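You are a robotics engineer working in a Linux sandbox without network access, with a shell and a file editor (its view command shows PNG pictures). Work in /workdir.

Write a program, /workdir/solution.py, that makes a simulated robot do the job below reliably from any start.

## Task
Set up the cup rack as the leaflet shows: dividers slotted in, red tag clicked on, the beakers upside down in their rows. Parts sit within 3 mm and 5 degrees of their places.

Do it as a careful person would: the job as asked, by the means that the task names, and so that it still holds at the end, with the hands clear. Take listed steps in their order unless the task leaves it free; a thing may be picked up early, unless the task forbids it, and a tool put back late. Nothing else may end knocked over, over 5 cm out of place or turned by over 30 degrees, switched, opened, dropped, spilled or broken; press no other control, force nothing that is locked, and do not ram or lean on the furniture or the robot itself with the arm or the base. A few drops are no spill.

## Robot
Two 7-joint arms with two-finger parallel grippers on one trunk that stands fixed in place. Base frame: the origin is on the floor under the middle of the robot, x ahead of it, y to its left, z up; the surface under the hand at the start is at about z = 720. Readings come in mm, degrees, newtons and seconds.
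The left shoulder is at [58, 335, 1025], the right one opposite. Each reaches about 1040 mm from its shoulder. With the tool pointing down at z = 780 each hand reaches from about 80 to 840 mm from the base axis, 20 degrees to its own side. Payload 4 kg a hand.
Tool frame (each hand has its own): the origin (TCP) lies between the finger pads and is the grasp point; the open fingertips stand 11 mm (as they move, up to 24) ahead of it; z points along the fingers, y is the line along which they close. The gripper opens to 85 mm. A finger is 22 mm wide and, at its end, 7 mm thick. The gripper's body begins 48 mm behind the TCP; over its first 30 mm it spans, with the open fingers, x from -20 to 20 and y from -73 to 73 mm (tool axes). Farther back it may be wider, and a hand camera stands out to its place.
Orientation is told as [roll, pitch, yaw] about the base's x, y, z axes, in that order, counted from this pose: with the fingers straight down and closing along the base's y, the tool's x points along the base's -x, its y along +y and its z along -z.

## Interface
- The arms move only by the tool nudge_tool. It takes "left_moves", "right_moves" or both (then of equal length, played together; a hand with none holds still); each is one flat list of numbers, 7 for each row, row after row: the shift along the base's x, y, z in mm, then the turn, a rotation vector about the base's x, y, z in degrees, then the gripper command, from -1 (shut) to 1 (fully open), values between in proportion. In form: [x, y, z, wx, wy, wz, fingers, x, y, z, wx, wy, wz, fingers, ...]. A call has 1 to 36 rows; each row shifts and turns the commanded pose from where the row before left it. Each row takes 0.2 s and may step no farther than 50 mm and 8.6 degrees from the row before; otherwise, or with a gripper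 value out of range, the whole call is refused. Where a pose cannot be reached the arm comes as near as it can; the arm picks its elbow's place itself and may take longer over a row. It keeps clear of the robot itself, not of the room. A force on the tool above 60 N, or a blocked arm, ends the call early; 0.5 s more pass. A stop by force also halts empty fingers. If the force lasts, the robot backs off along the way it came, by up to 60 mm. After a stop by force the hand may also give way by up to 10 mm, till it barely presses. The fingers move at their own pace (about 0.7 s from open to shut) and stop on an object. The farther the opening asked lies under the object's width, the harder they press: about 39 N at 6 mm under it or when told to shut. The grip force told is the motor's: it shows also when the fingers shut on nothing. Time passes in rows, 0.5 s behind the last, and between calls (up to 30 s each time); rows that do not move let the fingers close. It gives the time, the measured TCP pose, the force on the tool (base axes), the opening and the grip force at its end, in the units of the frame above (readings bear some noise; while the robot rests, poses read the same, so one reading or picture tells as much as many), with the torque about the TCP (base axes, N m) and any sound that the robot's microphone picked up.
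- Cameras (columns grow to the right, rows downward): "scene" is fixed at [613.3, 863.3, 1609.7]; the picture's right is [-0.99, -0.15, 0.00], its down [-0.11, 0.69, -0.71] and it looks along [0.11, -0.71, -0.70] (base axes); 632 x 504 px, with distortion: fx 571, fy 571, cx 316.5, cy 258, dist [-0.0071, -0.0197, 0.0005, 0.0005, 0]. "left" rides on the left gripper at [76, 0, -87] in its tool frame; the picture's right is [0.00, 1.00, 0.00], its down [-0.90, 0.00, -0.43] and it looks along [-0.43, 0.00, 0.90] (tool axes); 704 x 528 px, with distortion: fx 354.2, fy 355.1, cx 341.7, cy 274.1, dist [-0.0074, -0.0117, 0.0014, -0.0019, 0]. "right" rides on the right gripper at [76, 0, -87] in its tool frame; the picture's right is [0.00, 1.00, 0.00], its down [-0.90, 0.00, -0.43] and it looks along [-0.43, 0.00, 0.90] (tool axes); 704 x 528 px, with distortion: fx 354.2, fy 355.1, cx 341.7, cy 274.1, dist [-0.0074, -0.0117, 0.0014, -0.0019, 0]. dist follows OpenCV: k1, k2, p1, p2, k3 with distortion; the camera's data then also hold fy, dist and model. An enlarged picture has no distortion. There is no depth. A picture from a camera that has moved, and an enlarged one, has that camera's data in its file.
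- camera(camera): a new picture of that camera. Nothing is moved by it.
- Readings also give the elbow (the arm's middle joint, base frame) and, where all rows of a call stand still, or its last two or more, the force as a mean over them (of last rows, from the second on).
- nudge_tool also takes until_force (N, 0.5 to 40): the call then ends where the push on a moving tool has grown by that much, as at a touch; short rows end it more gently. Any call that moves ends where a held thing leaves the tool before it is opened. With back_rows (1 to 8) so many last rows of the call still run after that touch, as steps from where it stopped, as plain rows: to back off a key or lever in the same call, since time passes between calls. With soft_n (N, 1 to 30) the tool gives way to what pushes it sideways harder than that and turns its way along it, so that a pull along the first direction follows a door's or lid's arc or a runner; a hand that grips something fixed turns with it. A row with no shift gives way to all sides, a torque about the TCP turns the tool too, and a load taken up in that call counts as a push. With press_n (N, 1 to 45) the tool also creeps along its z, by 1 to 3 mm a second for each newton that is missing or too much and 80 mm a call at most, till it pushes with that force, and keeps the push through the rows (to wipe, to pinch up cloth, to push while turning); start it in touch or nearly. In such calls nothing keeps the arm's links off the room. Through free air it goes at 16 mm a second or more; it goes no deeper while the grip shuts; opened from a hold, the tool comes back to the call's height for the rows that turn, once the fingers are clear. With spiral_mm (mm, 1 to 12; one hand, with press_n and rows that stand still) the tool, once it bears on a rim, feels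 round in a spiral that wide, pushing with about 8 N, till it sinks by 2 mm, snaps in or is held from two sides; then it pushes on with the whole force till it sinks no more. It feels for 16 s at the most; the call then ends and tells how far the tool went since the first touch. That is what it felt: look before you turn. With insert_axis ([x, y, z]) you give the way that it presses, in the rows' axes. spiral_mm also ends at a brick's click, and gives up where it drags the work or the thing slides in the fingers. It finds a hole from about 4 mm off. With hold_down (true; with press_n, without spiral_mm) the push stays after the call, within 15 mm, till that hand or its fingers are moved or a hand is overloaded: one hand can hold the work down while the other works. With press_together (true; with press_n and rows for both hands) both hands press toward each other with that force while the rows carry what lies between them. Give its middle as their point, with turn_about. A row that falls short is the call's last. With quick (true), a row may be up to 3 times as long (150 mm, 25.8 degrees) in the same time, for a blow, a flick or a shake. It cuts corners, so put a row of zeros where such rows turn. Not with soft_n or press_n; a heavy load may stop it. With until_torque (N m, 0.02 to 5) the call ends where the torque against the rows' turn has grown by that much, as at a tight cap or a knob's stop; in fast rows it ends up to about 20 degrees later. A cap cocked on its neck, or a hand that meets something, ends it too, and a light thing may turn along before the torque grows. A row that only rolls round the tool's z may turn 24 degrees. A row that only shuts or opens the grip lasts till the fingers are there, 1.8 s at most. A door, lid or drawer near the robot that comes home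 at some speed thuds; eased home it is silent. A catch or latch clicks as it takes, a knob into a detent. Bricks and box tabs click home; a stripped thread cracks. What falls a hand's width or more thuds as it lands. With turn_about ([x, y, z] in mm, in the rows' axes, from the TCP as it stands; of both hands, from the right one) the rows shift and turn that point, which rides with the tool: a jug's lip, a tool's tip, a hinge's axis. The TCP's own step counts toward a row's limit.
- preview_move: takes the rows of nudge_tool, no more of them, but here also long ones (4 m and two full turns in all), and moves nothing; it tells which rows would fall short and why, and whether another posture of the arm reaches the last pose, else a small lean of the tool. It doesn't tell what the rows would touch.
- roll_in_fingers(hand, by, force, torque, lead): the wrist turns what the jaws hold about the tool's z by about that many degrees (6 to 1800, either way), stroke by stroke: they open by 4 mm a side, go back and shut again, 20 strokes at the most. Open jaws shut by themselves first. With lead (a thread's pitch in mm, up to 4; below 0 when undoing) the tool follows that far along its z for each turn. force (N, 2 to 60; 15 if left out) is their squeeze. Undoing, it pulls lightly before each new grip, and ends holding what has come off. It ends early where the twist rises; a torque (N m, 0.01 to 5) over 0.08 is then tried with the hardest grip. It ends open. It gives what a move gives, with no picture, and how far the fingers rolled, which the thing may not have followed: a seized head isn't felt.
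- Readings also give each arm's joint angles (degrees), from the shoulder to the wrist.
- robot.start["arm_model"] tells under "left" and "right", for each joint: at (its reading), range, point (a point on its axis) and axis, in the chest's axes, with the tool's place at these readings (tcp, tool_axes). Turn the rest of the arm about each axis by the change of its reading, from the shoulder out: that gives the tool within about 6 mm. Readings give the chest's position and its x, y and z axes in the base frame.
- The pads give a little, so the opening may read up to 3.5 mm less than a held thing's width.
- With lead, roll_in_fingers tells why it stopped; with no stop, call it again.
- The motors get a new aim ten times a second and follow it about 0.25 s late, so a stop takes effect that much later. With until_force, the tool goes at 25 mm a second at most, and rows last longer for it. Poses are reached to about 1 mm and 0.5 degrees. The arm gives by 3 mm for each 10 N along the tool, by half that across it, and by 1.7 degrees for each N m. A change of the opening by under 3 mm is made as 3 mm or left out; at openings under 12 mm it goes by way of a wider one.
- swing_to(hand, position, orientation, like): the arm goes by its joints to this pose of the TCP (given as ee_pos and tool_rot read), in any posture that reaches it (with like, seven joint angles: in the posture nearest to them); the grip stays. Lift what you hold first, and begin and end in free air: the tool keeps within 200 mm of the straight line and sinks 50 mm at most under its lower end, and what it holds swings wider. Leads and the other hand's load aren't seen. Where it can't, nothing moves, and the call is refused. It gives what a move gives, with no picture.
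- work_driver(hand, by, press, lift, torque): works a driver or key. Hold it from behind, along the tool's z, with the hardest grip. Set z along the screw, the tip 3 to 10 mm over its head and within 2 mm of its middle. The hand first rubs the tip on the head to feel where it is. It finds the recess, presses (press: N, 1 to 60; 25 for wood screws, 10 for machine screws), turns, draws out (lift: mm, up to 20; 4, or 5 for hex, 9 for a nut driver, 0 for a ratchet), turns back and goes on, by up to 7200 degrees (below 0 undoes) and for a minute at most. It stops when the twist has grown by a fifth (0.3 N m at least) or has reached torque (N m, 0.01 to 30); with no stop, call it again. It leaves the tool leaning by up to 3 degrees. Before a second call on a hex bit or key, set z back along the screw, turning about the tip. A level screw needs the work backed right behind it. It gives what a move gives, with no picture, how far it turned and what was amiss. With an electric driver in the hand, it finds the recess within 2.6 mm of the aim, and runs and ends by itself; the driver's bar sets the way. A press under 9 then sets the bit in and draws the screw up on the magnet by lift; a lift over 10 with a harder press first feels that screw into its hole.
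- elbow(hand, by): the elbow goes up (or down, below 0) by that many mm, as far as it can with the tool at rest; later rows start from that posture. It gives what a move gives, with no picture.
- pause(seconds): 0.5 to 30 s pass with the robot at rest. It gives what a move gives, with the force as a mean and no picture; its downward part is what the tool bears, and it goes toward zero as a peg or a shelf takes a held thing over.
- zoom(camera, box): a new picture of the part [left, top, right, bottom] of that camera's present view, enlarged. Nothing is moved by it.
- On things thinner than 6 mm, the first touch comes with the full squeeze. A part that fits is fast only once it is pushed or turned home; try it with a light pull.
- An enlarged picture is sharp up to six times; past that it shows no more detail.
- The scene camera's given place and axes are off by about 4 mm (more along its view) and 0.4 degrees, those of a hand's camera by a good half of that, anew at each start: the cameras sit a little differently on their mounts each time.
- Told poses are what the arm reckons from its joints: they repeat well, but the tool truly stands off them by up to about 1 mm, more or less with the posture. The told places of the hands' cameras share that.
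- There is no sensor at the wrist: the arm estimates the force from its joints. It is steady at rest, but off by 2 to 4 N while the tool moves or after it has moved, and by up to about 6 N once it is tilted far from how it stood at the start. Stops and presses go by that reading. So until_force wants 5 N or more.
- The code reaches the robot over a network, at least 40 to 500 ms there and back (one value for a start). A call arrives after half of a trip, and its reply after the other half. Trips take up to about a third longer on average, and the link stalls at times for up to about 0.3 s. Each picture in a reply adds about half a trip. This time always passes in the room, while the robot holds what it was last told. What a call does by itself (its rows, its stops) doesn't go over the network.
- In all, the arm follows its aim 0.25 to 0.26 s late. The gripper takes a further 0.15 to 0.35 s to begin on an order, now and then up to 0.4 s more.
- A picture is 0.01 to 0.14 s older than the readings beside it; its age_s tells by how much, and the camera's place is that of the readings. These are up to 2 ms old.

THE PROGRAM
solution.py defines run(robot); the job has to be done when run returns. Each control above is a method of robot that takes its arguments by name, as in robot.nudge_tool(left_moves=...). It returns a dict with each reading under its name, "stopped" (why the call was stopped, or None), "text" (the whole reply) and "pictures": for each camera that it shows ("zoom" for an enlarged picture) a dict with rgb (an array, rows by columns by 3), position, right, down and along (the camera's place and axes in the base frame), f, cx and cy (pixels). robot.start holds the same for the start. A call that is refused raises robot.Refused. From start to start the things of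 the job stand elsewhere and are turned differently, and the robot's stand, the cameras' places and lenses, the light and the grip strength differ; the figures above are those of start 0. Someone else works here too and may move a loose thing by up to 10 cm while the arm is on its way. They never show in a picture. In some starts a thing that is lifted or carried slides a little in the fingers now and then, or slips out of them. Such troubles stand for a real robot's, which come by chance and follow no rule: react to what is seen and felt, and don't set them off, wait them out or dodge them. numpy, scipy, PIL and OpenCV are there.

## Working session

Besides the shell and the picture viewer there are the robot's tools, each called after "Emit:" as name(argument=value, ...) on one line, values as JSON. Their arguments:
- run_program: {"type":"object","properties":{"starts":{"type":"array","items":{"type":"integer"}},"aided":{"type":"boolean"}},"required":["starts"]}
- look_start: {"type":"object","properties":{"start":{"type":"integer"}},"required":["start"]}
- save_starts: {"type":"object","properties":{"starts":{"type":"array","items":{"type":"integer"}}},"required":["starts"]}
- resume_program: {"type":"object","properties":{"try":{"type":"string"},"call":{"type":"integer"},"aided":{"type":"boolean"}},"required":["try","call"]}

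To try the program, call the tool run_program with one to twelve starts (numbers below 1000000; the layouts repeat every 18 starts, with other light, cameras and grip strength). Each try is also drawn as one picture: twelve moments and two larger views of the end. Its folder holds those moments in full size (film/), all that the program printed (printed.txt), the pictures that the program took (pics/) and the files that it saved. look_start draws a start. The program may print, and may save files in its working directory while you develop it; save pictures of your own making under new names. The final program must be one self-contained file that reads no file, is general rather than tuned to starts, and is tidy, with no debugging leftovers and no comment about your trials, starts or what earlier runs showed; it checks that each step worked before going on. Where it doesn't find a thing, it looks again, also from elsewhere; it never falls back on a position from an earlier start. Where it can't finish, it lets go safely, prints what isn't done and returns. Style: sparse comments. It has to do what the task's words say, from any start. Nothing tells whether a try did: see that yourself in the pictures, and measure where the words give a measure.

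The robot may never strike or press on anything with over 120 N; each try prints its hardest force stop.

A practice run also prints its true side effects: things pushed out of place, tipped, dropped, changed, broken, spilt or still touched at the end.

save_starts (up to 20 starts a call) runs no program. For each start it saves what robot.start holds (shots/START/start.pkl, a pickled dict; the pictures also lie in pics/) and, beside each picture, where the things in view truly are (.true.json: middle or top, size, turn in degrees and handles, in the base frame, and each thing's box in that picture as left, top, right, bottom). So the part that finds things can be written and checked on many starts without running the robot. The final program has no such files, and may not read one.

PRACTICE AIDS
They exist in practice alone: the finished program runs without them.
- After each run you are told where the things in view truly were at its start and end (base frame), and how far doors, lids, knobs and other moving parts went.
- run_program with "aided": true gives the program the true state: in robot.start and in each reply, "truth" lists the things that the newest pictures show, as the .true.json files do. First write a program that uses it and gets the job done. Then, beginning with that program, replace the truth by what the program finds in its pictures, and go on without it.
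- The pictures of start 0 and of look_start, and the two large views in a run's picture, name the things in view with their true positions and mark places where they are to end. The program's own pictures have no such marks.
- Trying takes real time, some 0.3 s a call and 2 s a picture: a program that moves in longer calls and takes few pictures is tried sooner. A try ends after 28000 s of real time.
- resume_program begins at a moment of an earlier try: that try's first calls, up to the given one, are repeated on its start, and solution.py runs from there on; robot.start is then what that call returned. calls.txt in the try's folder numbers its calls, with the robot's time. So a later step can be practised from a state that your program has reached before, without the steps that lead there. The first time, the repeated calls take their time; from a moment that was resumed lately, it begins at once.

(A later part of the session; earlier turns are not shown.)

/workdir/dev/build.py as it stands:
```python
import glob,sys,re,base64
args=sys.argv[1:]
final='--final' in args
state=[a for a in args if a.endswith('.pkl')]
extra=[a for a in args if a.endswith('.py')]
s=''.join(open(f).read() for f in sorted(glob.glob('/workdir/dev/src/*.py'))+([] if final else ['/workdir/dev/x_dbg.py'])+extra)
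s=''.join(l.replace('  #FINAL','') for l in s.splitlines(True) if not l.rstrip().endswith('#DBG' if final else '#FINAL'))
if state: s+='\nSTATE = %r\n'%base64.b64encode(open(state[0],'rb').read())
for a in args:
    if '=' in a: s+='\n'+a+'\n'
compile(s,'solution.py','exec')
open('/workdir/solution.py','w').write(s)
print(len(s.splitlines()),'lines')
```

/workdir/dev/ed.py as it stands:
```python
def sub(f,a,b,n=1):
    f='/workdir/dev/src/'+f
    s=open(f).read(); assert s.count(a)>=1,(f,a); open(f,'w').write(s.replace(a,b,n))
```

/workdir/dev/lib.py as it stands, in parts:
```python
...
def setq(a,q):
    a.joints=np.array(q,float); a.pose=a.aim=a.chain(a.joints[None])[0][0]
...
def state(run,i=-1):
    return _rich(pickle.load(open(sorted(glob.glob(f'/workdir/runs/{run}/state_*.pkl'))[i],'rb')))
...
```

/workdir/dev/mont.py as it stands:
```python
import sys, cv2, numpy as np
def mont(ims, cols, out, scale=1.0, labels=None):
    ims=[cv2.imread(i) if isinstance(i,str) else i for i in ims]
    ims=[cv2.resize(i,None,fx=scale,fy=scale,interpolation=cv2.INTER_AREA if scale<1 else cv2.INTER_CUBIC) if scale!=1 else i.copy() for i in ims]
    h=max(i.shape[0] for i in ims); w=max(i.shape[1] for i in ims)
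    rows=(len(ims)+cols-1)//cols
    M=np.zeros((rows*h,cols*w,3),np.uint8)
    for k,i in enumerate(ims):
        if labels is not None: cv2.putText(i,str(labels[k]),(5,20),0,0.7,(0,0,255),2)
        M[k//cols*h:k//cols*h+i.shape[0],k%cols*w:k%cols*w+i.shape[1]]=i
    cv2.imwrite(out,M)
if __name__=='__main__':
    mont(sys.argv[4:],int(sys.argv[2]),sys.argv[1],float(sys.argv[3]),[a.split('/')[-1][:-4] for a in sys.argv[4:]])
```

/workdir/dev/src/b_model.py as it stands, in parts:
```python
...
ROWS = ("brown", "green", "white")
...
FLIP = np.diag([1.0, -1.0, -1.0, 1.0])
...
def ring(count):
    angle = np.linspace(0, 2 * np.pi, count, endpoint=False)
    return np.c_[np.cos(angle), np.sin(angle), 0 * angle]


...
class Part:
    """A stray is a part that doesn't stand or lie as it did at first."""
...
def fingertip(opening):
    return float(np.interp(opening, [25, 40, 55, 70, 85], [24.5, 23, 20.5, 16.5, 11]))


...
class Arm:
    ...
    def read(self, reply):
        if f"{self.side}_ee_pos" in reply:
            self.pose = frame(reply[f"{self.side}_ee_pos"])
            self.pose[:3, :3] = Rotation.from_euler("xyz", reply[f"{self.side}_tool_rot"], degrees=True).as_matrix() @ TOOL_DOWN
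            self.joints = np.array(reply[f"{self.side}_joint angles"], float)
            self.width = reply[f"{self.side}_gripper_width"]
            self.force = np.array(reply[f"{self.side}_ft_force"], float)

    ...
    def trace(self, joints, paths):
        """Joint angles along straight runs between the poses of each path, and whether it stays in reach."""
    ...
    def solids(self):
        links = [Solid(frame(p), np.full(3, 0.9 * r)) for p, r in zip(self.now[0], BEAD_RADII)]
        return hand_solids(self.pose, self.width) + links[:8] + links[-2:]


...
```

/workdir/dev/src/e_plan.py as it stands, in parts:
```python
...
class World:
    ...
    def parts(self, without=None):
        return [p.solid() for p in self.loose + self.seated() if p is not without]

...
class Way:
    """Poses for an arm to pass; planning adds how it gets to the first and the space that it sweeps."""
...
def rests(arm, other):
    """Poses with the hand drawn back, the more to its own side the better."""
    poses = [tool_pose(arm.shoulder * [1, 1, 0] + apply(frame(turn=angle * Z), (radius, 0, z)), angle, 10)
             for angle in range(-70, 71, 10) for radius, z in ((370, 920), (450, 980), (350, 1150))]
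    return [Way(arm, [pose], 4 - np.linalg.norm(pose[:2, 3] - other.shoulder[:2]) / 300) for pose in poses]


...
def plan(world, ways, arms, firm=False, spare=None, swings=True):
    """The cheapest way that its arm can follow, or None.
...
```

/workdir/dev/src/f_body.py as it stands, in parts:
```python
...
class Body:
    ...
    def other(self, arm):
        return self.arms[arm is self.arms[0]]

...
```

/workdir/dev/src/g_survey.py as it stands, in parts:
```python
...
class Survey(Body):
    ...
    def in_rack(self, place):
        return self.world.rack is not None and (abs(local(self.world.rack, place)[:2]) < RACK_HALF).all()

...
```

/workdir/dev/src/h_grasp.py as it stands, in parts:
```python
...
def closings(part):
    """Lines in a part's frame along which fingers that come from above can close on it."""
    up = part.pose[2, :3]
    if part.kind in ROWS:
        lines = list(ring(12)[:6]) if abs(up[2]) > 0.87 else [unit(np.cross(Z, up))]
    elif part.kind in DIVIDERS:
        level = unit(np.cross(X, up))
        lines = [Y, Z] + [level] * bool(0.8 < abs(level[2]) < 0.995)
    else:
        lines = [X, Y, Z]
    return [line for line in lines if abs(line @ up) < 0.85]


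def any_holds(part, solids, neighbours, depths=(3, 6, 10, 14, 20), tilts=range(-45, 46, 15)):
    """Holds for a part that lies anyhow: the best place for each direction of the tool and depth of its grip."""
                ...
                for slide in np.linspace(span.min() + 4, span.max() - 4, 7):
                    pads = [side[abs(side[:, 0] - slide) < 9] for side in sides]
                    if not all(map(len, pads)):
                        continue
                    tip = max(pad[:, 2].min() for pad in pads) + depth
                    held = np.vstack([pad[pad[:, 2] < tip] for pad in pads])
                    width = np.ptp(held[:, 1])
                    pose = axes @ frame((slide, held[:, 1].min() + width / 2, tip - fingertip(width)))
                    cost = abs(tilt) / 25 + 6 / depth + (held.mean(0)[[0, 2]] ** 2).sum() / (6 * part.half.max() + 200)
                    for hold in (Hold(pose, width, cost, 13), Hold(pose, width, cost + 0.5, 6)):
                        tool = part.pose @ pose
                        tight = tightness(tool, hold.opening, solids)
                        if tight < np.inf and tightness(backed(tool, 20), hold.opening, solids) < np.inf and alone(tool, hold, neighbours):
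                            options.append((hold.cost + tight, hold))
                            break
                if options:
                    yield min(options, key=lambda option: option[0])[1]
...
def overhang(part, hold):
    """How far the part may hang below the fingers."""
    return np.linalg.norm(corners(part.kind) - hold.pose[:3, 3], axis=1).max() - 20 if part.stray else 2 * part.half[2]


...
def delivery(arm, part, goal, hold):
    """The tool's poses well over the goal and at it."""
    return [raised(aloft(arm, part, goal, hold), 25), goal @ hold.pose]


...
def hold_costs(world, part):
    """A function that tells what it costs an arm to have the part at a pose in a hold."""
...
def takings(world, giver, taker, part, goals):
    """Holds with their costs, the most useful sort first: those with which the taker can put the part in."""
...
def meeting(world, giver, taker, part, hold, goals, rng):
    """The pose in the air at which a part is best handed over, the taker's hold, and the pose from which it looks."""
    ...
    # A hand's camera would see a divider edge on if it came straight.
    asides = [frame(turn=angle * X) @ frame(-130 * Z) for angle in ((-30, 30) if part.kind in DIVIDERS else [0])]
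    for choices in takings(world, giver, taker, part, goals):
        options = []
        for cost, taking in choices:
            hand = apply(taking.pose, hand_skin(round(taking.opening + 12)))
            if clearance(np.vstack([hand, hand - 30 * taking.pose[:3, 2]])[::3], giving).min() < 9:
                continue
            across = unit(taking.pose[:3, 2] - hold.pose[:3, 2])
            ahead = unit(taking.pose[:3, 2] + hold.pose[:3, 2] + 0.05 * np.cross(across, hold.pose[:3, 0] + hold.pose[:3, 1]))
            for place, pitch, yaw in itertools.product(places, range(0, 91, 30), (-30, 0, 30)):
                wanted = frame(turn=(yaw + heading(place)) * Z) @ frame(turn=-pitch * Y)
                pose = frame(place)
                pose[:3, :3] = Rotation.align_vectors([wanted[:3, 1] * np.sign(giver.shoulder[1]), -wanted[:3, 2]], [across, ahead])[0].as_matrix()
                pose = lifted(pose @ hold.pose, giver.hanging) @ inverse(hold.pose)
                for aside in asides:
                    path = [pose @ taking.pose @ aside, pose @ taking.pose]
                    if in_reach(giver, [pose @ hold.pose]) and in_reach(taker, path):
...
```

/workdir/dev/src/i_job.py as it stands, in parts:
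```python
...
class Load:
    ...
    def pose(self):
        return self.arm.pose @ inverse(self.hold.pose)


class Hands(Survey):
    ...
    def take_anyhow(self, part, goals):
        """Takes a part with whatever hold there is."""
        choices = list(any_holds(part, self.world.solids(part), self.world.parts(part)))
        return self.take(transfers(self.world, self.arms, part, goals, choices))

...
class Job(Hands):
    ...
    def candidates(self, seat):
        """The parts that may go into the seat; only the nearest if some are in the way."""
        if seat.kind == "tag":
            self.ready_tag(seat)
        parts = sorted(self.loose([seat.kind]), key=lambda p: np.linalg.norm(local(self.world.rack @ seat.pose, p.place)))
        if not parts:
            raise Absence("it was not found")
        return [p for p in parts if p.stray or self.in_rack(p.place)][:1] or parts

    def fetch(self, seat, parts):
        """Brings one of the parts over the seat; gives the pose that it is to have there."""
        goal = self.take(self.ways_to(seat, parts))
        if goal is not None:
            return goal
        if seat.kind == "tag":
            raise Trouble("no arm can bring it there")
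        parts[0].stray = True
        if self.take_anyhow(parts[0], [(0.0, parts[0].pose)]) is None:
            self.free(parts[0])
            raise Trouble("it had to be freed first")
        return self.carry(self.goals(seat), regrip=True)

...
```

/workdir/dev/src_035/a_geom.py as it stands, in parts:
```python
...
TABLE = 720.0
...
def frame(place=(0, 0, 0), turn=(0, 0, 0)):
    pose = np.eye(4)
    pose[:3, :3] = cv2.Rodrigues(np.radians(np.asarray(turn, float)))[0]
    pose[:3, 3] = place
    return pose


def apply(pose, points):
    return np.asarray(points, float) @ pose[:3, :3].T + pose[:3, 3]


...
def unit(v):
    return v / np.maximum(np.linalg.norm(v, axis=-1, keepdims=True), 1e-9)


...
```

```bash
cd /workdir && cat > /tmp/e.py <<'EOF'
exec(open('dev/ed.py').read())
sub('h_grasp.py','''            across = unit(taking.pose[:3, 2] - hold.pose[:3, 2])
''','''            cost += max(0.0, np.degrees(np.arccos(np.clip(taking.pose[:3, 2] @ hold.pose[:3, 2], -1, 1))) - 130) / 3
            across = unit(taking.pose[:3, 2] - hold.pose[:3, 2])
''')
EOF
python3 /tmp/e.py; (python3 /tmp/t3.py 041_start403 17 "white beaker 4" R 1 > /tmp/a.txt 2>&1 &  python3 /tmp/t3.py 041_start403 17 "white beaker 4" L 2 > /tmp/b.txt 2>&1; wait); cat /tmp/a.txt /tmp/b.txt
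```

```text
able ['right']
M(0,-17) lS(90,-2) rB(12,14) OK
S(85,-11) lB(32,17) rM(32,-20) lS(90,-2) rB(12,14) OK
M(15,-5) lS(90,-12) rB(12,14) OK
S(85,-10) lB(32,17) rM(32,-20) lS(90,-2) rB(12,14) OK
M(0,-17) lS(90,-2) rB(12,14) OK
S(85,-10) lB(32,17) rM(32,-20) lS(90,-2) rB(12,14) OK
M(0,-17) lS(90,-2) rB(12,14) OK
S(85,-10) lB(32,17) rM(32,-20) lS(90,-2) rB(12,14) OK
able ['right']
M(0,-17) rB(32,17) OK
S(85,-10) rB(12,14) OK
M(0,-17) rB(32,17) OK
S(80,-13) rB(12,14) OK
M(0,-17) rB(32,17) OK
S(85,-11) rB(12,14) OK
M(15,-5) rB(32,17) OK
S(85,-10) rB(12,14) OK
```

```bash
cd /workdir && cat > /tmp/t4.py <<'EOF'
exec(open('/workdir/dev/lib.py').read())
import warnings; warnings.simplefilter('ignore')
log=lambda *a:None
rng=np.random.default_rng(1)
for run in sys.argv[1:]:
 for idx in (0,1,2,4,6,9,14,17):
  job=state(run,idx); job.load=None; w=job.world
  seat=[s for s in w.seats if not s.filled][0]
  w.loose=[]
  L,R=job.arms
  goals=job.goals(seat)
  def name(h):
    c=h.pose[2,2]; tip=apply(h.pose,fingertip(h.width)*Z)
    return ('B' if c<-0.5 else 'M' if c>0.5 else 'S')+'(%.0f,%.0f,%.0f)'%(np.degrees(np.arccos(abs(c))),tip[0],tip[2])
  part=Part(seat.kind,frame((552,-335,902)),True)
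  print(run,seat.name,'able',[a.side for a in job.arms if next(takings(w,job.other(a),a,part,goals))])
  for trial in range(4):
    st=job.stores[ROWS]
    if seat.kind in ROWS: pose=frame((*st[:2],TABLE+31))@frame(turn=95*Y) if trial%2 else frame((*st[:2],TABLE+43))@FLIP
    else: pose=frame((*st[:2],TABLE+25))@frame(turn=rng.choice([90,-90,70,-70])*X) if trial%2 else frame((*st[:2],TABLE+27))@FLIP
    p=Part(seat.kind,pose,True)
    ch=sorted(any_holds(p,w.solids(),w.parts()),key=lambda h:h.cost+2*rng.random())
    if not ch: continue
    hold=ch[0]
    giver,taker=(R,L) if trial<2 else (L,R)
    out=[giver.side[0]+name(hold)]
    for k in range(6):
        for a in job.arms:
            way=plan(w,rests(a,job.other(a)),job.arms,firm=True)
            if way: setq(a,way.posture if way.posture is not None else a.trace(a.joints[None],np.array([[a.aim,*way.lead,*way.poses]]))[0][0,-1])
        giver.hanging,taker.hanging=overhang(part,hold),0
        try: pose,hold,look=meeting(w,giver,taker,part,hold,goals,rng)
        except Trouble as t: out.append(str(t)); break
        out.append(taker.side[0]+name(hold))
        giver,taker=taker,giver
        cost_at=hold_costs(w,part); giver.hanging=overhang(part,hold)
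        if plan(w,[x for x in (Way(giver,delivery(giver,part,g,hold),cost_at(giver,g,hold)) for g in goals) if x.cost<np.inf],job.arms): out.append('OK'); break
        giver.hanging=0
    for a in job.arms: a.hanging=0
    print('    ',' '.join(out),flush=True)
EOF
ls -d runs/03[34]* ; (timeout 560 python3 /tmp/t4.py 041_start403 > /tmp/a.txt 2>&1 &  timeout 560 python3 /tmp/t4.py 041_start400 > /tmp/b.txt 2>&1; wait); cat /tmp/a.txt /tmp/b.txt
```

```text
runs/033_start112
runs/033_start114
runs/033_start115
runs/033_start116
runs/033_start117
runs/034_start118
runs/034_start119
runs/034_start120
runs/034_start121
041_start403 back long divider able ['right']
     rM(0,0,-1) lM(45,69,-4) rB(35,0,2) OK
     rS(90,0,0) lM(15,-34,1) rB(35,0,2) OK
     lM(0,0,-7) rB(35,0,12) OK
     lS(90,0,0) rB(15,34,-1) OK
041_start403 front long divider able ['right']
     rM(0,0,-1) lM(45,-69,-4) it can't be handed over
     rS(90,0,0) lM(45,34,-4) rM(35,0,-2) lM(53,34,-5) rB(45,0,4) OK
     lM(0,0,-1) rM(45,-69,-4) lM(25,0,-1) rM(53,-34,-5) lM(15,34,1) it can't be handed over
     lS(90,0,0) rB(25,-34,1) OK
041_start403 right short divider able ['left', 'right']
     rM(0,0,-1) lM(45,-69,-4) rM(35,0,-2) lM(35,-69,-2) rM(45,0,-4) lM(25,-69,-1) rM(53,0,-5)
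     rS(90,0,0) lB(35,69,2) OK
     lM(15,1,-4) rM(35,-69,-2) lB(53,0,12) OK
     lS(90,0,0) rB(15,69,-1) OK
041_start403 left short divider able ['left', 'right']
     rM(0,0,-1) lB(35,69,12) OK
     rS(70,0,-5) lB(35,-69,2) OK
     lM(0,0,-1) rB(35,69,2) OK
     lS(90,0,0) rB(15,-69,-1) OK
041_start403 brown beaker 1 able ['right']
     rM(0,-2,-17) lS(90,-0,-2) rB(12,0,14) OK
     rS(85,14,-10) lB(32,0,17) rM(32,0,-20) lS(90,12,-2) rB(12,0,14) OK
     lM(0,2,-17) rB(32,0,14) OK
     lS(85,14,-10) rB(12,0,10) OK
041_start403 brown beaker 4 able ['right']
     rM(0,0,-17) lS(90,-11,-12) rB(12,0,10) OK
     rS(85,14,-10) lB(32,0,17) rM(32,0,-20) lS(90,6,-2) rB(12,0,14) OK
     lM(15,-9,-9) rB(32,0,17) OK
     lS(70,10,-8) rB(12,0,10) OK
041_start403 white beaker 1 able ['left', 'right']
     rM(0,-2,-17) lS(90,8,-12) rB(12,0,10) OK
     rS(85,-0,-11) lB(32,0,17) OK
     lM(15,0,-5) rB(32,0,14) OK
     lS(80,7,-13) rB(12,0,10) OK
041_start403 white beaker 4 able ['right']
     rM(0,2,-17) lS(90,-6,-2) rB(12,0,14) OK
     rS(85,14,-10) lB(32,0,17) rM(32,0,-20) lS(90,12,-2) rB(12,0,14) OK
     lM(0,0,-17) rB(32,0,17) OK
     lS(85,14,-10) rB(12,0,14) OK
041_start400 back long divider able ['left', 'right']
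     rM(0,0,-1) lB(53,34,7) OK
     rS(70,0,-7) lB(25,-34,1) OK
     lM(0,0,-1) rB(45,34,4) OK
     lS(90,0,0) rB(35,34,2) OK
041_start400 front long divider able ['left', 'right']
     rM(0,0,-7) lB(45,0,12) OK
     rS(90,0,0) lB(15,34,-1) OK
     lM(0,0,-1) rB(35,34,2) OK
     lS(90,0,0) rB(15,34,-1) OK
041_start400 right short divider able ['left', 'right']
     rM(0,0,-1) lB(35,69,2) OK
     rS(90,0,0) lB(15,69,-1) OK
     lM(0,0,-1) rB(45,69,12) OK
     lS(70,0,-7) rB(15,69,-1) OK
041_start400 left short divider able ['left', 'right']
     rM(0,0,-1) lB(35,69,2) OK
     rS(90,0,0) lB(15,69,-1) OK
     lM(0,0,-1) rB(45,-69,12) OK
     lS(90,0,0) rB(15,69,-1) OK
041_start400 brown beaker 1 able ['left', 'right']
     rM(0,1,-17) lB(32,0,17) OK
     rS(85,14,-10) lB(12,0,14) OK
     lM(0,1,-17) rB(32,0,14) OK
     lS(85,8,-10) rB(32,0,14) OK
041_start400 brown beaker 4 able ['left', 'right']
     rM(0,0,-17) lB(32,0,14) OK
     rS(85,14,-10) lB(32,0,14) OK
     lM(0,-2,-17) rB(32,0,14) OK
     lS(85,4,-11) rB(22,0,12) OK
041_start400 white beaker 1 able ['left', 'right']
     rM(0,1,-17) lB(32,0,17) OK
     rS(85,4,-11) lB(12,0,14) OK
     lM(0,2,-17) rB(32,0,14) OK
     lS(85,14,-10) rB(12,0,10) OK
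041_start400 white beaker 4 able ['left', 'right']
     rM(0,1,-17) lB(32,0,17) OK
     rS(85,8,-10) lB(12,0,10) OK
     lM(15,-9,-9) rB(32,0,17) OK
     lS(85,8,-10) rB(12,0,14) OK
```

```bash
cd /workdir && python3 dev/build.py runs/041_start403/trouble_428.pkl
```

```text
2495 lines
```

Emit:
resume_program(try="041_start403", call=428, aided=true)

```text
start 403: the program ran to its end; ended at 1108 s after 132 calls; force stops 0; side effects: none; picture: runs/043_start403/film.png
truly, at the start (base frame, mm): 
truly, at the end (base frame, mm): cup rack middle [579.0, -439.0, 747.0], turned -136.0 degrees; long divider middle [561.0, -420.0, 749.0], turned 45.0 degrees; long divider middle [610.0, -470.0, 749.0], turned 44.0 degrees; short divider middle [635.0, -396.0, 749.0], turned 134.0 degrees; short divider middle [585.0, -446.0, 749.0], turned 134.0 degrees; short divider middle [536.0, -493.0, 749.0], turned 135.0 degrees; espresso beaker middle [464.0, -468.0, 765.0], turned 115.0 degrees; espresso beaker middle [513.0, -419.0, 765.0], turned 1.0 degrees; espresso beaker middle [610.0, -324.0, 765.0], turned 17.0 degrees; espresso beaker middle [563.0, -372.0, 765.0], turned 31.0 degrees; espresso beaker middle [560.0, -468.0, 765.0], turned -13.0 degrees; espresso beaker middle [611.0, -421.0, 765.0], turned -13.0 degrees; espresso beaker middle [512.0, -518.0, 765.0], turned 17.0 degrees; espresso beaker middle [659.0, -372.0, 765.0], turned 8.0 degrees; espresso beaker middle [610.0, -518.0, 765.0], turned 19.0 degrees; espresso beaker middle [659.0, -470.0, 765.0], turned -13.0 degrees
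solution.py:2005: UserWarning: Gimbal lock detected. Setting third angle to zero since it is not possible to uniquely determine all angles.
  self.hand_over([])
the rack is set up
```

```bash
cd /workdir && grep -v " move " runs/043_start403/log.txt | grep -v "study\|^     \[" | cut -c1-200 | head -40; grep -v " move " runs/040_start305/log.txt | tail -3 | cut -c1-200; ls runs/036_start305 runs/037_start305 | head -30; cat runs/035_start305/printed.txt
```

```text
CHECKPOINT 0
  rack [587.19, -447.31, 718.94] ypr [-135.65, -0.2, 0.24] share 0.92
noted []
noted []
found white [315.98, -587.3, 751.6] ypr [136.96, 4.85, -96.25] stray mouth 47.48691642315584
take white right cost 2.3 [315.98, -587.3, 751.6] ypr [136.96, 4.85, -96.25] -> [314.74, -587.78, 751.52] ypr [137.88, 4.85, -96.25] share 0.88 hold [-1.17, -13.73, -12.81] ypr [-94.88, -83.77, 0.0] 5
  gripped at 875.8
hand over [552.89, -335.48, 900.74] ypr [-45.83, -13.11, -53.96] [-8.15, -8.15, 35.45] ypr [45.0, -32.0, 180.0]
  in the air [0.09, 0.32, -2.73] ypr [-1.37, 0.03, 1.08] 0.7864768683274022
  swung right [-61.  16.   0. 101.  -0.  53.   1.] [-61.  16.  -1. 101.   0.  53.   1.] ['clock: 920.3']
hand over [552.89, -335.48, 950.21] ypr [3.68, 27.59, -95.63] [-10.36, -2.78, -37.16] ypr [15.0, 32.0, -0.0]
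  in the air [0.2, 0.75, 1.91] ypr [-1.52, 1.24, 1.1] 0.844
hand over [552.89, -335.48, 910.79] ypr [21.98, -6.16, -138.17] [0.0, -9.0, -2.0] ypr [90.0, 90.0, 0.0]
  in the air [-1.07, 1.3, 2.9] ypr [7.55, -0.37, -3.54] 0.8484848484848485
hand over [552.89, -335.48, 902.44] ypr [170.85, 36.44, -53.65] [-3.2, -3.2, 35.06] ypr [45.0, -12.0, 180.0]
  in the air [0.69, 0.3, 0.77] ypr [-5.62, -0.47, 2.4] 0.8480565371024735
  side view (array([ 442.1, -285.8,  852.1]), np.float64(6.9)) now False 7.6
  rack [586.92, -447.31, 719.63] ypr [-135.75, -0.2, 0.12] share 0.92
  rack [585.58, -444.11, 718.31] ypr [-135.53, 0.04, 0.04] share 0.88
  lean ['36:0.31', '24:0.46', '0:0.84', '0:0.85', '0:0.85', '1:0.86', '4:0.61', '15:0.36', '23:0.30']
  held [0.57, -1.02, -2.16] ypr [0.0, -0.0, 0.0] share 1.00 views 1
  rack [586.58, -447.05, 719.67] ypr [-135.76, -0.23, 0.08] share 0.93
seated white beaker 4 [0.02, 0.64, -0.02] ypr [0.0, 0.0, 0.0] share 1.00
CHECKPOINT 91
  rack [587.27, -447.29, 719.15] ypr [-135.65, -0.23, 0.19] share 0.92
seated brown beaker 1 [0.43, 1.8, 0.23] ypr [-0.0, 0.0, 0.0] share 0.82
seated brown beaker 2 [0.2, 0.96, 0.21] ypr [-0.0, 0.0, 0.0] share 0.92
seated brown beaker 3 [-0.01, 0.85, 0.13] ypr [-0.0, -0.0, 0.0] share 0.92
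seated brown beaker 4 [1.03, 0.12, 0.1] ypr [-0.0, -0.0, 0.0] share 0.90
seated green beaker 1 [-0.09, -0.33, 0.19] ypr [-0.0, 0.0, -0.0] share 0.84
seated green beaker 2 [-0.5, 0.95, 0.08] ypr [-0.0, 0.0, 0.0] share 0.79
seated green beaker 3 [-0.33, -1.0, -0.03] ypr [0.0, 0.0, 0.0] share 0.74
seated green beaker 4 [0.84, 1.35, -0.02] ypr [0.0, 0.0, -0.0] share 0.82
seated white beaker 1 [1.06, 0.16, -0.03] ypr [0.0, -0.0, -0.0] share 0.99
seated white beaker 2 [-0.58, 1.0, -0.05] ypr [0.0, -0.0, 0.0] share 0.89
seated white beaker 3 [-0.74, -0.18, -0.09] ypr [0.0, -0.0, 0.0] share 0.88
seated white beaker 4 [0.21, 0.71, -0.06] ypr [0.0, 0.0, -0.0] share 0.95
take brown right cost 2.7 [710.48, -425.63, 764.2] ypr [-135.65, -0.23, 0.19] -> [710.44, -424.68, 766.03] ypr [-135.65, -0.23, 0.19] share 0.98 hold [3.2, -3.2, 31.56] ypr [135.0, -12.0, 180.0] 47.5
  gripped at 1058.4
  rack [587.57, -446.81, 718.31] ypr [-135.61, -0.07, -0.01] share 0.74
audit white beaker 3 true [0.1 0.4 0. ] mine [-0. -0.]
audit white beaker 4 true [1.1 0.4 0. ] mine [1.3 0.3]
TRUE 0.4 68.6 0.6 68.6 0.4 0.4 0.4 0.4 0.4 0.6 0.4 1.2
runs/036_start305:
calls.txt
film
film.png
pics
printed.txt
solution.py

runs/037_start305:
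calls.txt
film
film.png
pics
printed.txt
solution.py
back long divider: the left hand did not arrive (stopped in row 5 (left hand): the held thing left the tool; the commanded pose is now the measured one)
green beaker 3: it is not where it was taken to be
green beaker 3: it had to be freed first
green beaker 3: it had to be freed first
green beaker 3: it had to be freed first
green beaker 3: it had to be freed first
green beaker 3: it had to be freed first
green beaker 3: it had to be freed first
green beaker 3: it had to be freed first
green beaker 3: it had to be freed first
green beaker 3: it had to be freed first
green beaker 3: it had to be freed first
green beaker 3: it had to be freed first
green beaker 3: it had to be freed first
green beaker 3: it had to be freed first
stopped: the green beaker 3 could not be put in
not done: green beaker 3, green beaker 4, white beaker 1, white beaker 2, white beaker 3, white beaker 4
```

```bash
cd /workdir && sed -n 262,300p runs/035_start305/calls.txt | cut -c1-150; python3 dev/build.py runs/040_start305/state_269.pkl
```

```text
262 535.8 s camera
263 540.9 s nudge_tool
264 541.1 s camera
265 542.3 s nudge_tool
266 544.2 s nudge_tool
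267 545.7 s nudge_tool
268 547.0 s nudge_tool
269 550.6 s nudge_tool
270 550.8 s camera
271 553.8 s nudge_tool
272 556.5 s nudge_tool
273 558.1 s nudge_tool
274 559.4 s nudge_tool
275 560.8 s nudge_tool
276 561.8 s nudge_tool
277 562.0 s camera
278 566.5 s nudge_tool
279 566.8 s camera
280 569.9 s nudge_tool
281 570.1 s camera
282 574.1 s nudge_tool
283 574.3 s camera
284 579.8 s nudge_tool
285 580.1 s zoom
286 584.7 s nudge_tool
287 585.0 s zoom
288 595.3 s nudge_tool
289 595.5 s zoom
290 605.5 s nudge_tool
291 605.7 s zoom
292 609.9 s nudge_tool
293 610.1 s zoom
294 621.8 s nudge_tool
295 622.0 s zoom
296 649.7 s nudge_tool
297 650.8 s nudge_tool
298 653.0 s nudge_tool
299 655.4 s nudge_tool
300 656.5 s nudge_tool
2495 lines
```

Emit:
resume_program(try="035_start305", call=277, aided=true)

```text
start 305: the program ran to its end; ended at 1986 s after 324 calls; force stops 0; side effects: none; picture: runs/044_start305/film.png
truly, at the start (base frame, mm): cup rack middle [717.0, -116.0, 747.0], turned -90.0 degrees; long divider middle [744.0, 254.0, 747.0], turned 168.0 degrees; long divider middle [736.0, 217.0, 747.0], turned 168.0 degrees; short divider middle [763.0, 171.0, 747.0], turned 168.0 degrees; short divider middle [755.0, 131.0, 747.0], turned 168.0 degrees; short divider middle [746.0, 92.0, 747.0], turned 168.0 degrees; espresso beaker middle [617.0, -406.0, 763.0], turned 0.0 degrees; espresso beaker middle [617.0, -332.0, 763.0], turned 0.0 degrees; espresso beaker middle [763.0, -480.0, 763.0], turned 0.0 degrees; espresso beaker middle [617.0, -480.0, 763.0], turned 0.0 degrees; espresso beaker middle [836.0, -406.0, 763.0], turned 0.0 degrees; espresso beaker middle [836.0, -332.0, 763.0], turned 0.0 degrees; espresso beaker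 middle [763.0, -406.0, 763.0], turned 0.0 degrees; espresso beaker middle [763.0, -332.0, 763.0], turned 0.0 degrees; espresso beaker middle [690.0, -406.0, 763.0], turned 0.0 degrees; espresso beaker middle [690.0, -332.0, 763.0], turned 0.0 degrees
truly, at the end (base frame, mm): cup rack middle [718.0, -116.0, 747.0], turned -90.0 degrees; long divider middle [692.0, -117.0, 749.0], turned 90.0 degrees; long divider middle [761.0, -116.0, 749.0], turned 90.0 degrees; short divider middle [726.0, -48.0, 749.0], turned -180.0 degrees; short divider middle [727.0, -117.0, 749.0], turned -180.0 degrees; short divider middle [726.0, -186.0, 749.0], turned -180.0 degrees; espresso beaker middle [618.0, -406.0, 763.0], turned 0.0 degrees; espresso beaker middle [618.0, -332.0, 763.0], turned 0.0 degrees; espresso beaker middle [764.0, -480.0, 763.0], turned 0.0 degrees; espresso beaker middle [618.0, -480.0, 763.0], turned 0.0 degrees; espresso beaker middle [915.0, -328.0, 757.0], turned -118.0 degrees; espresso beaker middle [863.0, -275.0, 754.0], turned -27.0 degrees; espresso beaker middle [727.0, -14.0, 765.0], turned 45.0 degrees; espresso beaker middle [726.0, -81.0, 765.0], turned 30.0 degrees; espresso beaker middle [796.0, -12.0, 765.0], turned 30.0 degrees; espresso beaker middle [796.0, -150.0, 765.0], turned 30.0 degrees
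green beaker 3: it is not where it was taken to be
green beaker 3: it had to be freed first
green beaker 3: it had to be freed first
green beaker 3: it had to be freed first
green beaker 3: it had to be freed first
green beaker 3: it had to be freed first
green beaker 3: it had to be freed first
green beaker 3: it had to be freed first
green beaker 3: it had to be freed first
green beaker 3: it had to be freed first
green beaker 3: it had to be freed first
green beaker 3: it had to be freed first
green beaker 3: it had to be freed first
green beaker 3: it had to be freed first
stopped: the green beaker 3 could not be put in
Traceback
not done: green beaker 3, green beaker 4, white beaker 1, white beaker 2, white beaker 3, white beaker 4
```

```bash
cd /workdir && grep -v " move " runs/044_start305/log.txt | grep -v "study\|^     \[\|  rack\|CHECKP" | cut -c1-200 | head -70
```

```text
take green right cost 3.8 [838.46, -333.53, 764.44] ypr [-0.0, -0.0, 0.0] -> [840.37, -332.25, 764.4] ypr [-0.0, -0.0, 0.0] share 0.11 hold [-8.15, 0.0, 32.29] ypr [0.0, -22.0, 180.0] 47.5
TROUBLE green beaker 3: it is not where it was taken to be
noted [('white', 619, -481, 762), ('white', 619, -407, 762), ('white', 619, -332, 761), ('white', 766, -481, 762)]
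noted []
found green [837.76, -295.3, 771.06] ypr [21.03, 29.44, -42.09] stray mouth -97.52103521463734
found green [921.46, -329.14, 757.0] ypr [97.33, -0.0, 180.0] stray mouth -155.58898372152325
drag [827.06, -312.86, 822.47] ypr [0.0, -20.0, 180.0] [ -5.2 -39.7   0. ]
TROUBLE green beaker 3: it had to be freed first
noted [('white', 619, -481, 761), ('white', 619, -407, 761), ('white', 619, -332, 761), ('white', 766, -481, 762)]
noted []
found green [837.66, -295.38, 770.83] ypr [24.22, 32.08, -40.65] stray mouth -97.52607440453313
found green [916.64, -329.66, 757.0] ypr [-61.89, -0.0, -180.0] stray mouth 161.44575080239707
drag [816.29, -305.34, 823.79] ypr [0.0, -20.0, 180.0] [-31.7 -24.3   0. ]
TROUBLE green beaker 3: it had to be freed first
noted [('white', 619, -481, 762), ('white', 619, -407, 761), ('white', 619, -333, 761), ('white', 766, -481, 763)]
noted []
found green [836.29, -294.36, 769.62] ypr [99.56, 48.15, 13.32] stray mouth -98.07219100380229
found green [916.49, -329.3, 757.0] ypr [72.37, 0.0, 180.0] stray mouth 156.1138001645412
drag [814.85, -304.18, 822.91] ypr [0.0, -20.0, 180.0] [-32. -24.   0.]
TROUBLE green beaker 3: it had to be freed first
noted [('white', 619, -481, 762), ('white', 619, -407, 761), ('white', 619, -332, 761), ('white', 766, -481, 762)]
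noted []
found green [836.18, -294.24, 769.89] ypr [59.43, 47.41, -17.0] stray mouth -98.02394410595373
found green [919.63, -331.67, 757.93] ypr [57.88, 2.16, 174.86] stray mouth 125.16699802072412
drag [814.74, -304.07, 822.94] ypr [0.0, -20.0, 180.0] [-32.  -24.1   0. ]
TROUBLE green beaker 3: it had to be freed first
noted [('white', 619, -333, 761), ('white', 619, -481, 761), ('white', 619, -407, 761), ('white', 766, -482, 763)]
noted []
found green [836.89, -294.65, 768.96] ypr [67.01, 48.68, -11.44] stray mouth -97.91259107827408
found green [916.6, -329.44, 757.0] ypr [141.93, 0.0, 180.0] stray mouth 179.00106738038542
drag [839.59, -296.19, 830.69] ypr [0.0, -20.0, 180.0] [19.8 -2.8  0. ]
TROUBLE green beaker 3: it had to be freed first
noted [('white', 619, -481, 761), ('white', 619, -407, 761), ('white', 619, -332, 762), ('white', 766, -481, 763)]
noted [('white', 619, -333, 763)]
found green [864.05, -276.7, 757.78] ypr [-85.09, 55.99, -166.93] stray mouth -100.7417540565695
found green [918.71, -327.04, 757.91] ypr [21.2, -4.54, -176.94] stray mouth -124.78266535673824
drag [858.99, -259.18, 809.0] ypr [0.0, -20.0, 180.0] [ 7.5 39.3  0. ]
TROUBLE green beaker 3: it had to be freed first
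noted [('white', 619, -481, 762), ('white', 619, -407, 761), ('white', 619, -332, 761), ('white', 766, -481, 762)]
noted []
found green [864.85, -276.91, 757.0] ypr [5.39, -24.63, -123.78] stray mouth -100.18571668520187
found green [916.8, -329.01, 757.0] ypr [-61.96, -0.0, 180.0] stray mouth 59.8923661907143
drag [859.62, -259.4, 806.35] ypr [0.0, -20.0, 180.0] [ 7.1 39.4  0. ]
TROUBLE green beaker 3: it had to be freed first
noted [('white', 619, -481, 762), ('white', 619, -407, 761), ('white', 619, -332, 761), ('white', 766, -481, 762)]
noted []
found green [864.88, -276.59, 757.13] ypr [-39.76, 40.25, -132.2] stray mouth -99.39374256847779
found green [916.52, -332.22, 757.66] ypr [174.81, 0.41, -175.31] stray mouth 89.73912872420998
drag [859.41, -259.02, 808.67] ypr [0.0, -20.0, 180.0] [ 6.5 39.5  0. ]
TROUBLE green beaker 3: it had to be freed first
noted [('white', 619, -481, 761), ('white', 619, -407, 761), ('white', 619, -332, 761), ('white', 766, -481, 762)]
noted []
found green [864.73, -276.63, 757.02] ypr [-42.78, 42.7, -134.22] stray mouth -99.35645801872037
found green [917.99, -328.63, 757.0] ypr [-48.03, -0.0, -180.0] stray mouth -148.03137411133633
drag [859.24, -259.06, 808.55] ypr [0.0, -20.0, 180.0] [ 6.5 39.5  0. ]
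TROUBLE green beaker 3: it had to be freed first
noted [('white', 619, -481, 761), ('white', 619, -407, 761), ('white', 619, -332, 762), ('white', 766, -481, 762)]
noted []
found green [863.95, -276.52, 757.84] ypr [-55.23, 47.65, -143.71] stray mouth -100.04796774802607
found green [919.51, -327.48, 757.0] ypr [176.94, 0.0, 180.0] stray mouth -139.64781408249965
drag [858.68, -258.97, 809.08] ypr [0.0, -20.0, 180.0] [ 7.  39.4  0. ]
TROUBLE green beaker 3: it had to be freed first
noted [('white', 619, -481, 762), ('white', 619, -406, 761), ('white', 619, -332, 762), ('white', 766, -481, 763)]
noted []
found green [863.95, -276.74, 757.8] ypr [-43.83, 40.62, -135.9] stray mouth -99.94171759242111
found green [918.65, -328.07, 757.92] ypr [158.98, 0.51, 174.51] stray mouth -116.35496675701003
drag [858.65, -259.18, 809.01] ypr [0.0, -20.0, 180.0] [ 6.9 39.4  0. ]
TROUBLE green beaker 3: it had to be freed first
noted [('white', 619, -481, 762), ('white', 619, -407, 761), ('white', 619, -332, 761), ('white', 766, -481, 762)]
noted []
```

View /workdir/runs/044_start305/film.png

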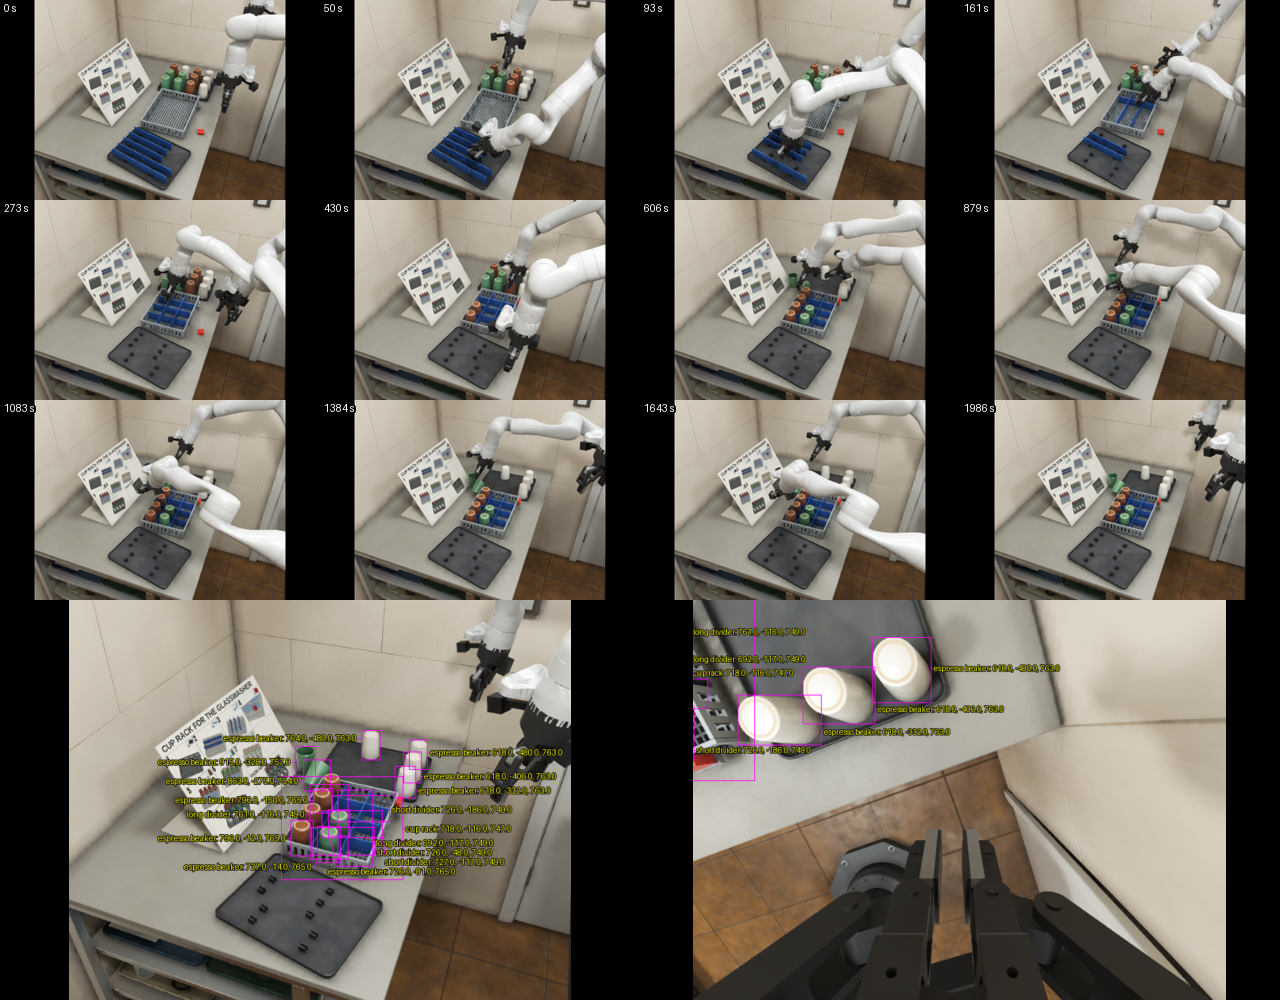

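```bash
cd /workdir && cat > /tmp/e.py <<'EOF'
exec(open('dev/ed.py').read())
sub('h_grasp.py','''    if part.kind in ROWS:
        lines = list(ring(12)[:6]) if abs(up[2]) > 0.87 else [unit(np.cross(Z, up))]
''','''    if part.kind in ROWS and abs(up[2]) > 0.87:
        lines = list(ring(12)[:6])
    elif part.kind in ROWS:
        lines = [apply(frame(turn=roll * Z), unit(np.cross(Z, up))) for roll in (0, -18, 18, -35, 35)]
''')
sub('h_grasp.py','''                    cost = abs(tilt) / 25 + 6 / depth + (held''','''                    cost = abs(tilt) / 25 + 2 * abs(line @ up) * (part.kind in ROWS) + 6 / depth
                    cost += (held''')
sub('i_job.py','''        """The parts that may go into the seat; only the nearest if some are in the way."""''','''        """The parts that may go into the seat; those that are in the way or astray come first."""''')
sub('i_job.py','''        return [p for p in parts if p.stray or self.in_rack(p.place)][:1] or parts''','''        return [p for p in parts if self.in_rack(p.place)][:1] or [p for p in parts if p.stray] or parts''')
sub('i_job.py','''        if self.take_anyhow(parts[0], [(0.0, parts[0].pose)]) is None:''','''        if all(self.take_anyhow(part, [(0.0, part.pose)]) is None for part in parts if part.stray):''')
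EOF
python3 /tmp/e.py; grep -n "cost += (held" -B2 -A2 dev/src/h_grasp.py; python3 dev/build.py runs/040_start305/state_269.pkl
```

```text
117-                    pose = axes @ frame((slide, held[:, 1].min() + width / 2, tip - fingertip(width)))
118-                    cost = abs(tilt) / 25 + 2 * abs(line @ up) * (part.kind in ROWS) + 6 / depth
119:                    cost += (held.mean(0)[[0, 2]] ** 2).sum() / (6 * part.half.max() + 200)
120-                    for hold in (Hold(pose, width, cost, 13), Hold(pose, width, cost + 0.5, 6)):
121-                        tool = part.pose @ pose
2498 lines
```

Emit:
resume_program(try="035_start305", call=277, aided=true)

```text
start 305: the program ran to its end; ended at 1171 s after 275 calls; force stops 0; side effects: none; picture: runs/045_start305/film.png
truly, at the start (base frame, mm): cup rack middle [717.0, -116.0, 747.0], turned -90.0 degrees; long divider middle [744.0, 254.0, 747.0], turned 168.0 degrees; long divider middle [736.0, 217.0, 747.0], turned 168.0 degrees; short divider middle [763.0, 171.0, 747.0], turned 168.0 degrees; short divider middle [755.0, 131.0, 747.0], turned 168.0 degrees; short divider middle [746.0, 92.0, 747.0], turned 168.0 degrees; espresso beaker middle [617.0, -406.0, 763.0], turned 0.0 degrees; espresso beaker middle [617.0, -332.0, 763.0], turned 0.0 degrees; espresso beaker middle [763.0, -480.0, 763.0], turned 0.0 degrees; espresso beaker middle [617.0, -480.0, 763.0], turned 0.0 degrees; espresso beaker middle [836.0, -406.0, 763.0], turned 0.0 degrees; espresso beaker middle [836.0, -332.0, 763.0], turned 0.0 degrees; espresso beaker middle [763.0, -406.0, 763.0], turned 0.0 degrees; espresso beaker middle [763.0, -332.0, 763.0], turned 0.0 degrees; espresso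 beaker middle [690.0, -406.0, 763.0], turned 0.0 degrees; espresso beaker middle [690.0, -332.0, 763.0], turned 0.0 degrees
truly, at the end (base frame, mm): cup rack middle [718.0, -116.0, 747.0], turned -90.0 degrees; long divider middle [692.0, -117.0, 749.0], turned 90.0 degrees; long divider middle [761.0, -116.0, 749.0], turned 90.0 degrees; short divider middle [726.0, -48.0, 749.0], turned -180.0 degrees; short divider middle [727.0, -117.0, 749.0], turned -180.0 degrees; short divider middle [727.0, -186.0, 749.0], turned -180.0 degrees; espresso beaker middle [657.0, -13.0, 765.0], turned 30.0 degrees; espresso beaker middle [657.0, -82.0, 765.0], turned 30.0 degrees; espresso beaker middle [658.0, -220.0, 765.0], turned -15.0 degrees; espresso beaker middle [657.0, -149.0, 765.0], turned 45.0 degrees; espresso beaker middle [726.0, -218.0, 765.0], turned 40.0 degrees; espresso beaker middle [727.0, -150.0, 765.0], turned -69.0 degrees; espresso beaker middle [727.0, -14.0, 765.0], turned 45.0 degrees; espresso beaker middle [726.0, -81.0, 765.0], turned 30.0 degrees; espresso beaker middle [796.0, -12.0, 765.0], turned 30.0 degrees; espresso beaker middle [796.0, -150.0, 765.0], turned 30.0 degrees
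green beaker 3: it is not where it was taken to be
solution.py:2008: UserWarning: Gimbal lock detected. Setting third angle to zero since it is not possible to uniquely determine all angles.
  self.hand_over([])
the rack is set up
```

```bash
cd /workdir && grep -v " move " runs/045_start305/log.txt | grep -v "study\|^     \[\|  rack\|CHECKP\|^seated\|audit" | cut -c1-200 | head -40; cp -r dev/src dev/src_045; cat dev/build.py
```

```text
take green right cost 3.8 [838.46, -333.53, 764.44] ypr [-0.0, -0.0, 0.0] -> [839.52, -333.64, 765.04] ypr [-0.0, -0.0, 0.0] share 0.12 hold [-8.15, 0.0, 32.29] ypr [0.0, -22.0, 180.0] 47.5
TROUBLE green beaker 3: it is not where it was taken to be
noted [('white', 619, -481, 762), ('white', 619, -407, 761), ('white', 619, -332, 761), ('white', 766, -481, 762)]
noted []
found green [836.59, -294.41, 770.43] ypr [26.54, 33.6, -39.02] stray mouth -97.79889063979802
found green [919.01, -330.56, 757.0] ypr [-146.14, 0.0, -179.99] stray mouth 144.90706747532693
take green right cost 3.4 [836.59, -294.41, 770.43] ypr [26.54, 33.6, -39.02] -> [838.33, -294.07, 770.72] ypr [26.07, 33.6, -39.02] share 0.82 hold [-13.75, -6.53, -4.67] ypr [25.45, -63.25, 180.0] 5
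  gripped at 671.6
hand over [450.0, 0.0, 886.13] ypr [88.72, 20.64, -5.96] [5.76, 5.76, 32.29] ypr [-135.0, -22.0, 180.0]
  in the air [0.03, -0.22, -3.0] ypr [-1.96, 1.67, -1.32] 0.9402597402597402
hand over [659.13, -87.03, 941.4] ypr [157.53, 61.23, 45.2] [-7.58, 7.58, -37.16] ypr [-45.0, 32.0, -0.0]
  in the air [0.79, -0.37, -1.7] ypr [-0.88, 0.94, 0.56] 0.8178694158075601
hand over [659.13, -87.03, 911.45] ypr [-3.72, 31.1, -150.02] [-7.79, -4.5, -12.0] ypr [30.0, 90.0, 0.0]
  in the air [1.93, 0.2, 1.38] ypr [-1.35, -3.2, 3.59] 0.6842105263157895
hand over [659.13, -87.03, 910.21] ypr [-74.47, 57.71, 15.97] [-4.37, -1.17, 31.56] ypr [15.0, -12.0, 180.0]
  in the air [-2.28, -0.58, -0.66] ypr [0.8, 4.31, -4.24] 0.8007380073800738
  side view (array([657.7,  21.3, 851.5]), np.float64(7.6)) now False 9.6
  lean ['35:0.29', '24:0.36', '13:0.34', '2:0.63', '2:0.64', '3:0.65', '8:0.56', '16:0.36', '25:0.31']
  held [0.82, -1.4, -5.88] ypr [0.0, -0.0, 0.0] share 0.99 views 1
take green right cost 2.7 [731.08, -150.02, 765.47] ypr [-90.03, 0.09, 0.13] -> [731.38, -149.75, 766.4] ypr [-90.03, 0.09, 0.13] share 0.91 hold [2.26, -3.92, 31.56] ypr [120.0, -12.0, 180.0] 47.5
  gripped at 847.6
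  held [-0.03, -0.08, -0.08] ypr [0.0, -0.0, 0.0] share 0.97 views 1
take green right cost 2.3 [725.6, -151.77, 765.21] ypr [-90.01, 0.04, 0.32] -> [725.64, -151.64, 766.3] ypr [-90.01, 0.04, 0.32] share 0.99 hold [2.26, -3.92, 31.56] ypr [120.0, -12.0, 180.0] 47.5
  gripped at 868.3
  held [0.47, 0.59, -0.37] ypr [0.0, -0.0, -0.0] share 0.96 views 1
take green right cost 2.7 [919.01, -330.56, 757.0] ypr [-146.14, 0.0, -179.99] -> [916.57, -328.75, 757.27] ypr [-146.12, 0.0, -179.99] share 0.98 hold [12.11, 6.99, -25.64] ypr [-150.0, 30.0, 0.0] 53
  gripped at 908.0
hand over [658.64, -87.22, 907.95] ypr [176.05, -55.26, 91.39] [8.15, 8.15, 32.27] ypr [-135.0, -32.0, -180.0]
  in the air [0.08, -0.3, -1.62] ypr [6.87, 0.36, -0.22] 0.8619246861924686
  side view (array([ 626.1, -315.9,  969.8]), np.float64(7.6)) now False 5.0
  lean ['20:0.50', '14:0.56', '13:0.55', '2:0.78', '2:0.77', '4:0.75', '4:0.70', '18:0.40', '25:0.35']
  held [0.8, 1.78, 1.53] ypr [-0.0, -0.0, -0.0] share 1.00 views 1
take white right cost 4.5 [619.26, -406.65, 761.32] ypr [0.0, -0.0, -0.0] -> [618.94, -406.88, 763.17] ypr [0.0, -0.0, -0.0] share 1.00 hold [-4.52, 0.0, 31.56] ypr [0.0, -12.0, 180.0] 47.5
  gripped at 988.8
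  held [-0.26, -0.83, -1.26] ypr [0.0, -0.0, 0.0] share 1.00 views 1
take white right cost 2.4 [619.36, -332.22, 761.27] ypr [0.0, -0.0, -0.0] -> [618.97, -332.92, 763.02] ypr [0.0, -0.0, -0.0] share 1.00 hold [-4.52, 0.0, 31.56] ypr [0.0, -12.0, 180.0] 47.5
  gripped at 1021.1
  held [-0.37, -0.28, 0.89] ypr [-0.0, -0.0, 0.0] share 1.00 views 1
take white right cost 2.6 [619.36, -481.0, 761.71] ypr [0.0, -0.0, 0.0] -> [618.82, -480.94, 763.03] ypr [0.0, -0.0, 0.0] share 1.00 hold [-4.37, 1.17, 31.56] ypr [-15.0, -12.0, 180.0] 47.5
  gripped at 1050.2
import glob,sys,re,base64
args=sys.argv[1:]
final='--final' in args
state=[a for a in args if a.endswith('.pkl')]
extra=[a for a in args if a.endswith('.py')]
s=''.join(open(f).read() for f in sorted(glob.glob('/workdir/dev/src/*.py'))+([] if final else ['/workdir/dev/x_dbg.py'])+extra)
s=''.join(l.replace('  #FINAL','') for l in s.splitlines(True) if not l.rstrip().endswith('#DBG' if final else '#FINAL'))
if state: s+='\nSTATE = %r\n'%base64.b64encode(open(state[0],'rb').read())
for a in args:
    if '=' in a: s+='\n'+a+'\n'
compile(s,'solution.py','exec')
open('/workdir/solution.py','w').write(s)
print(len(s.splitlines()),'lines')
```

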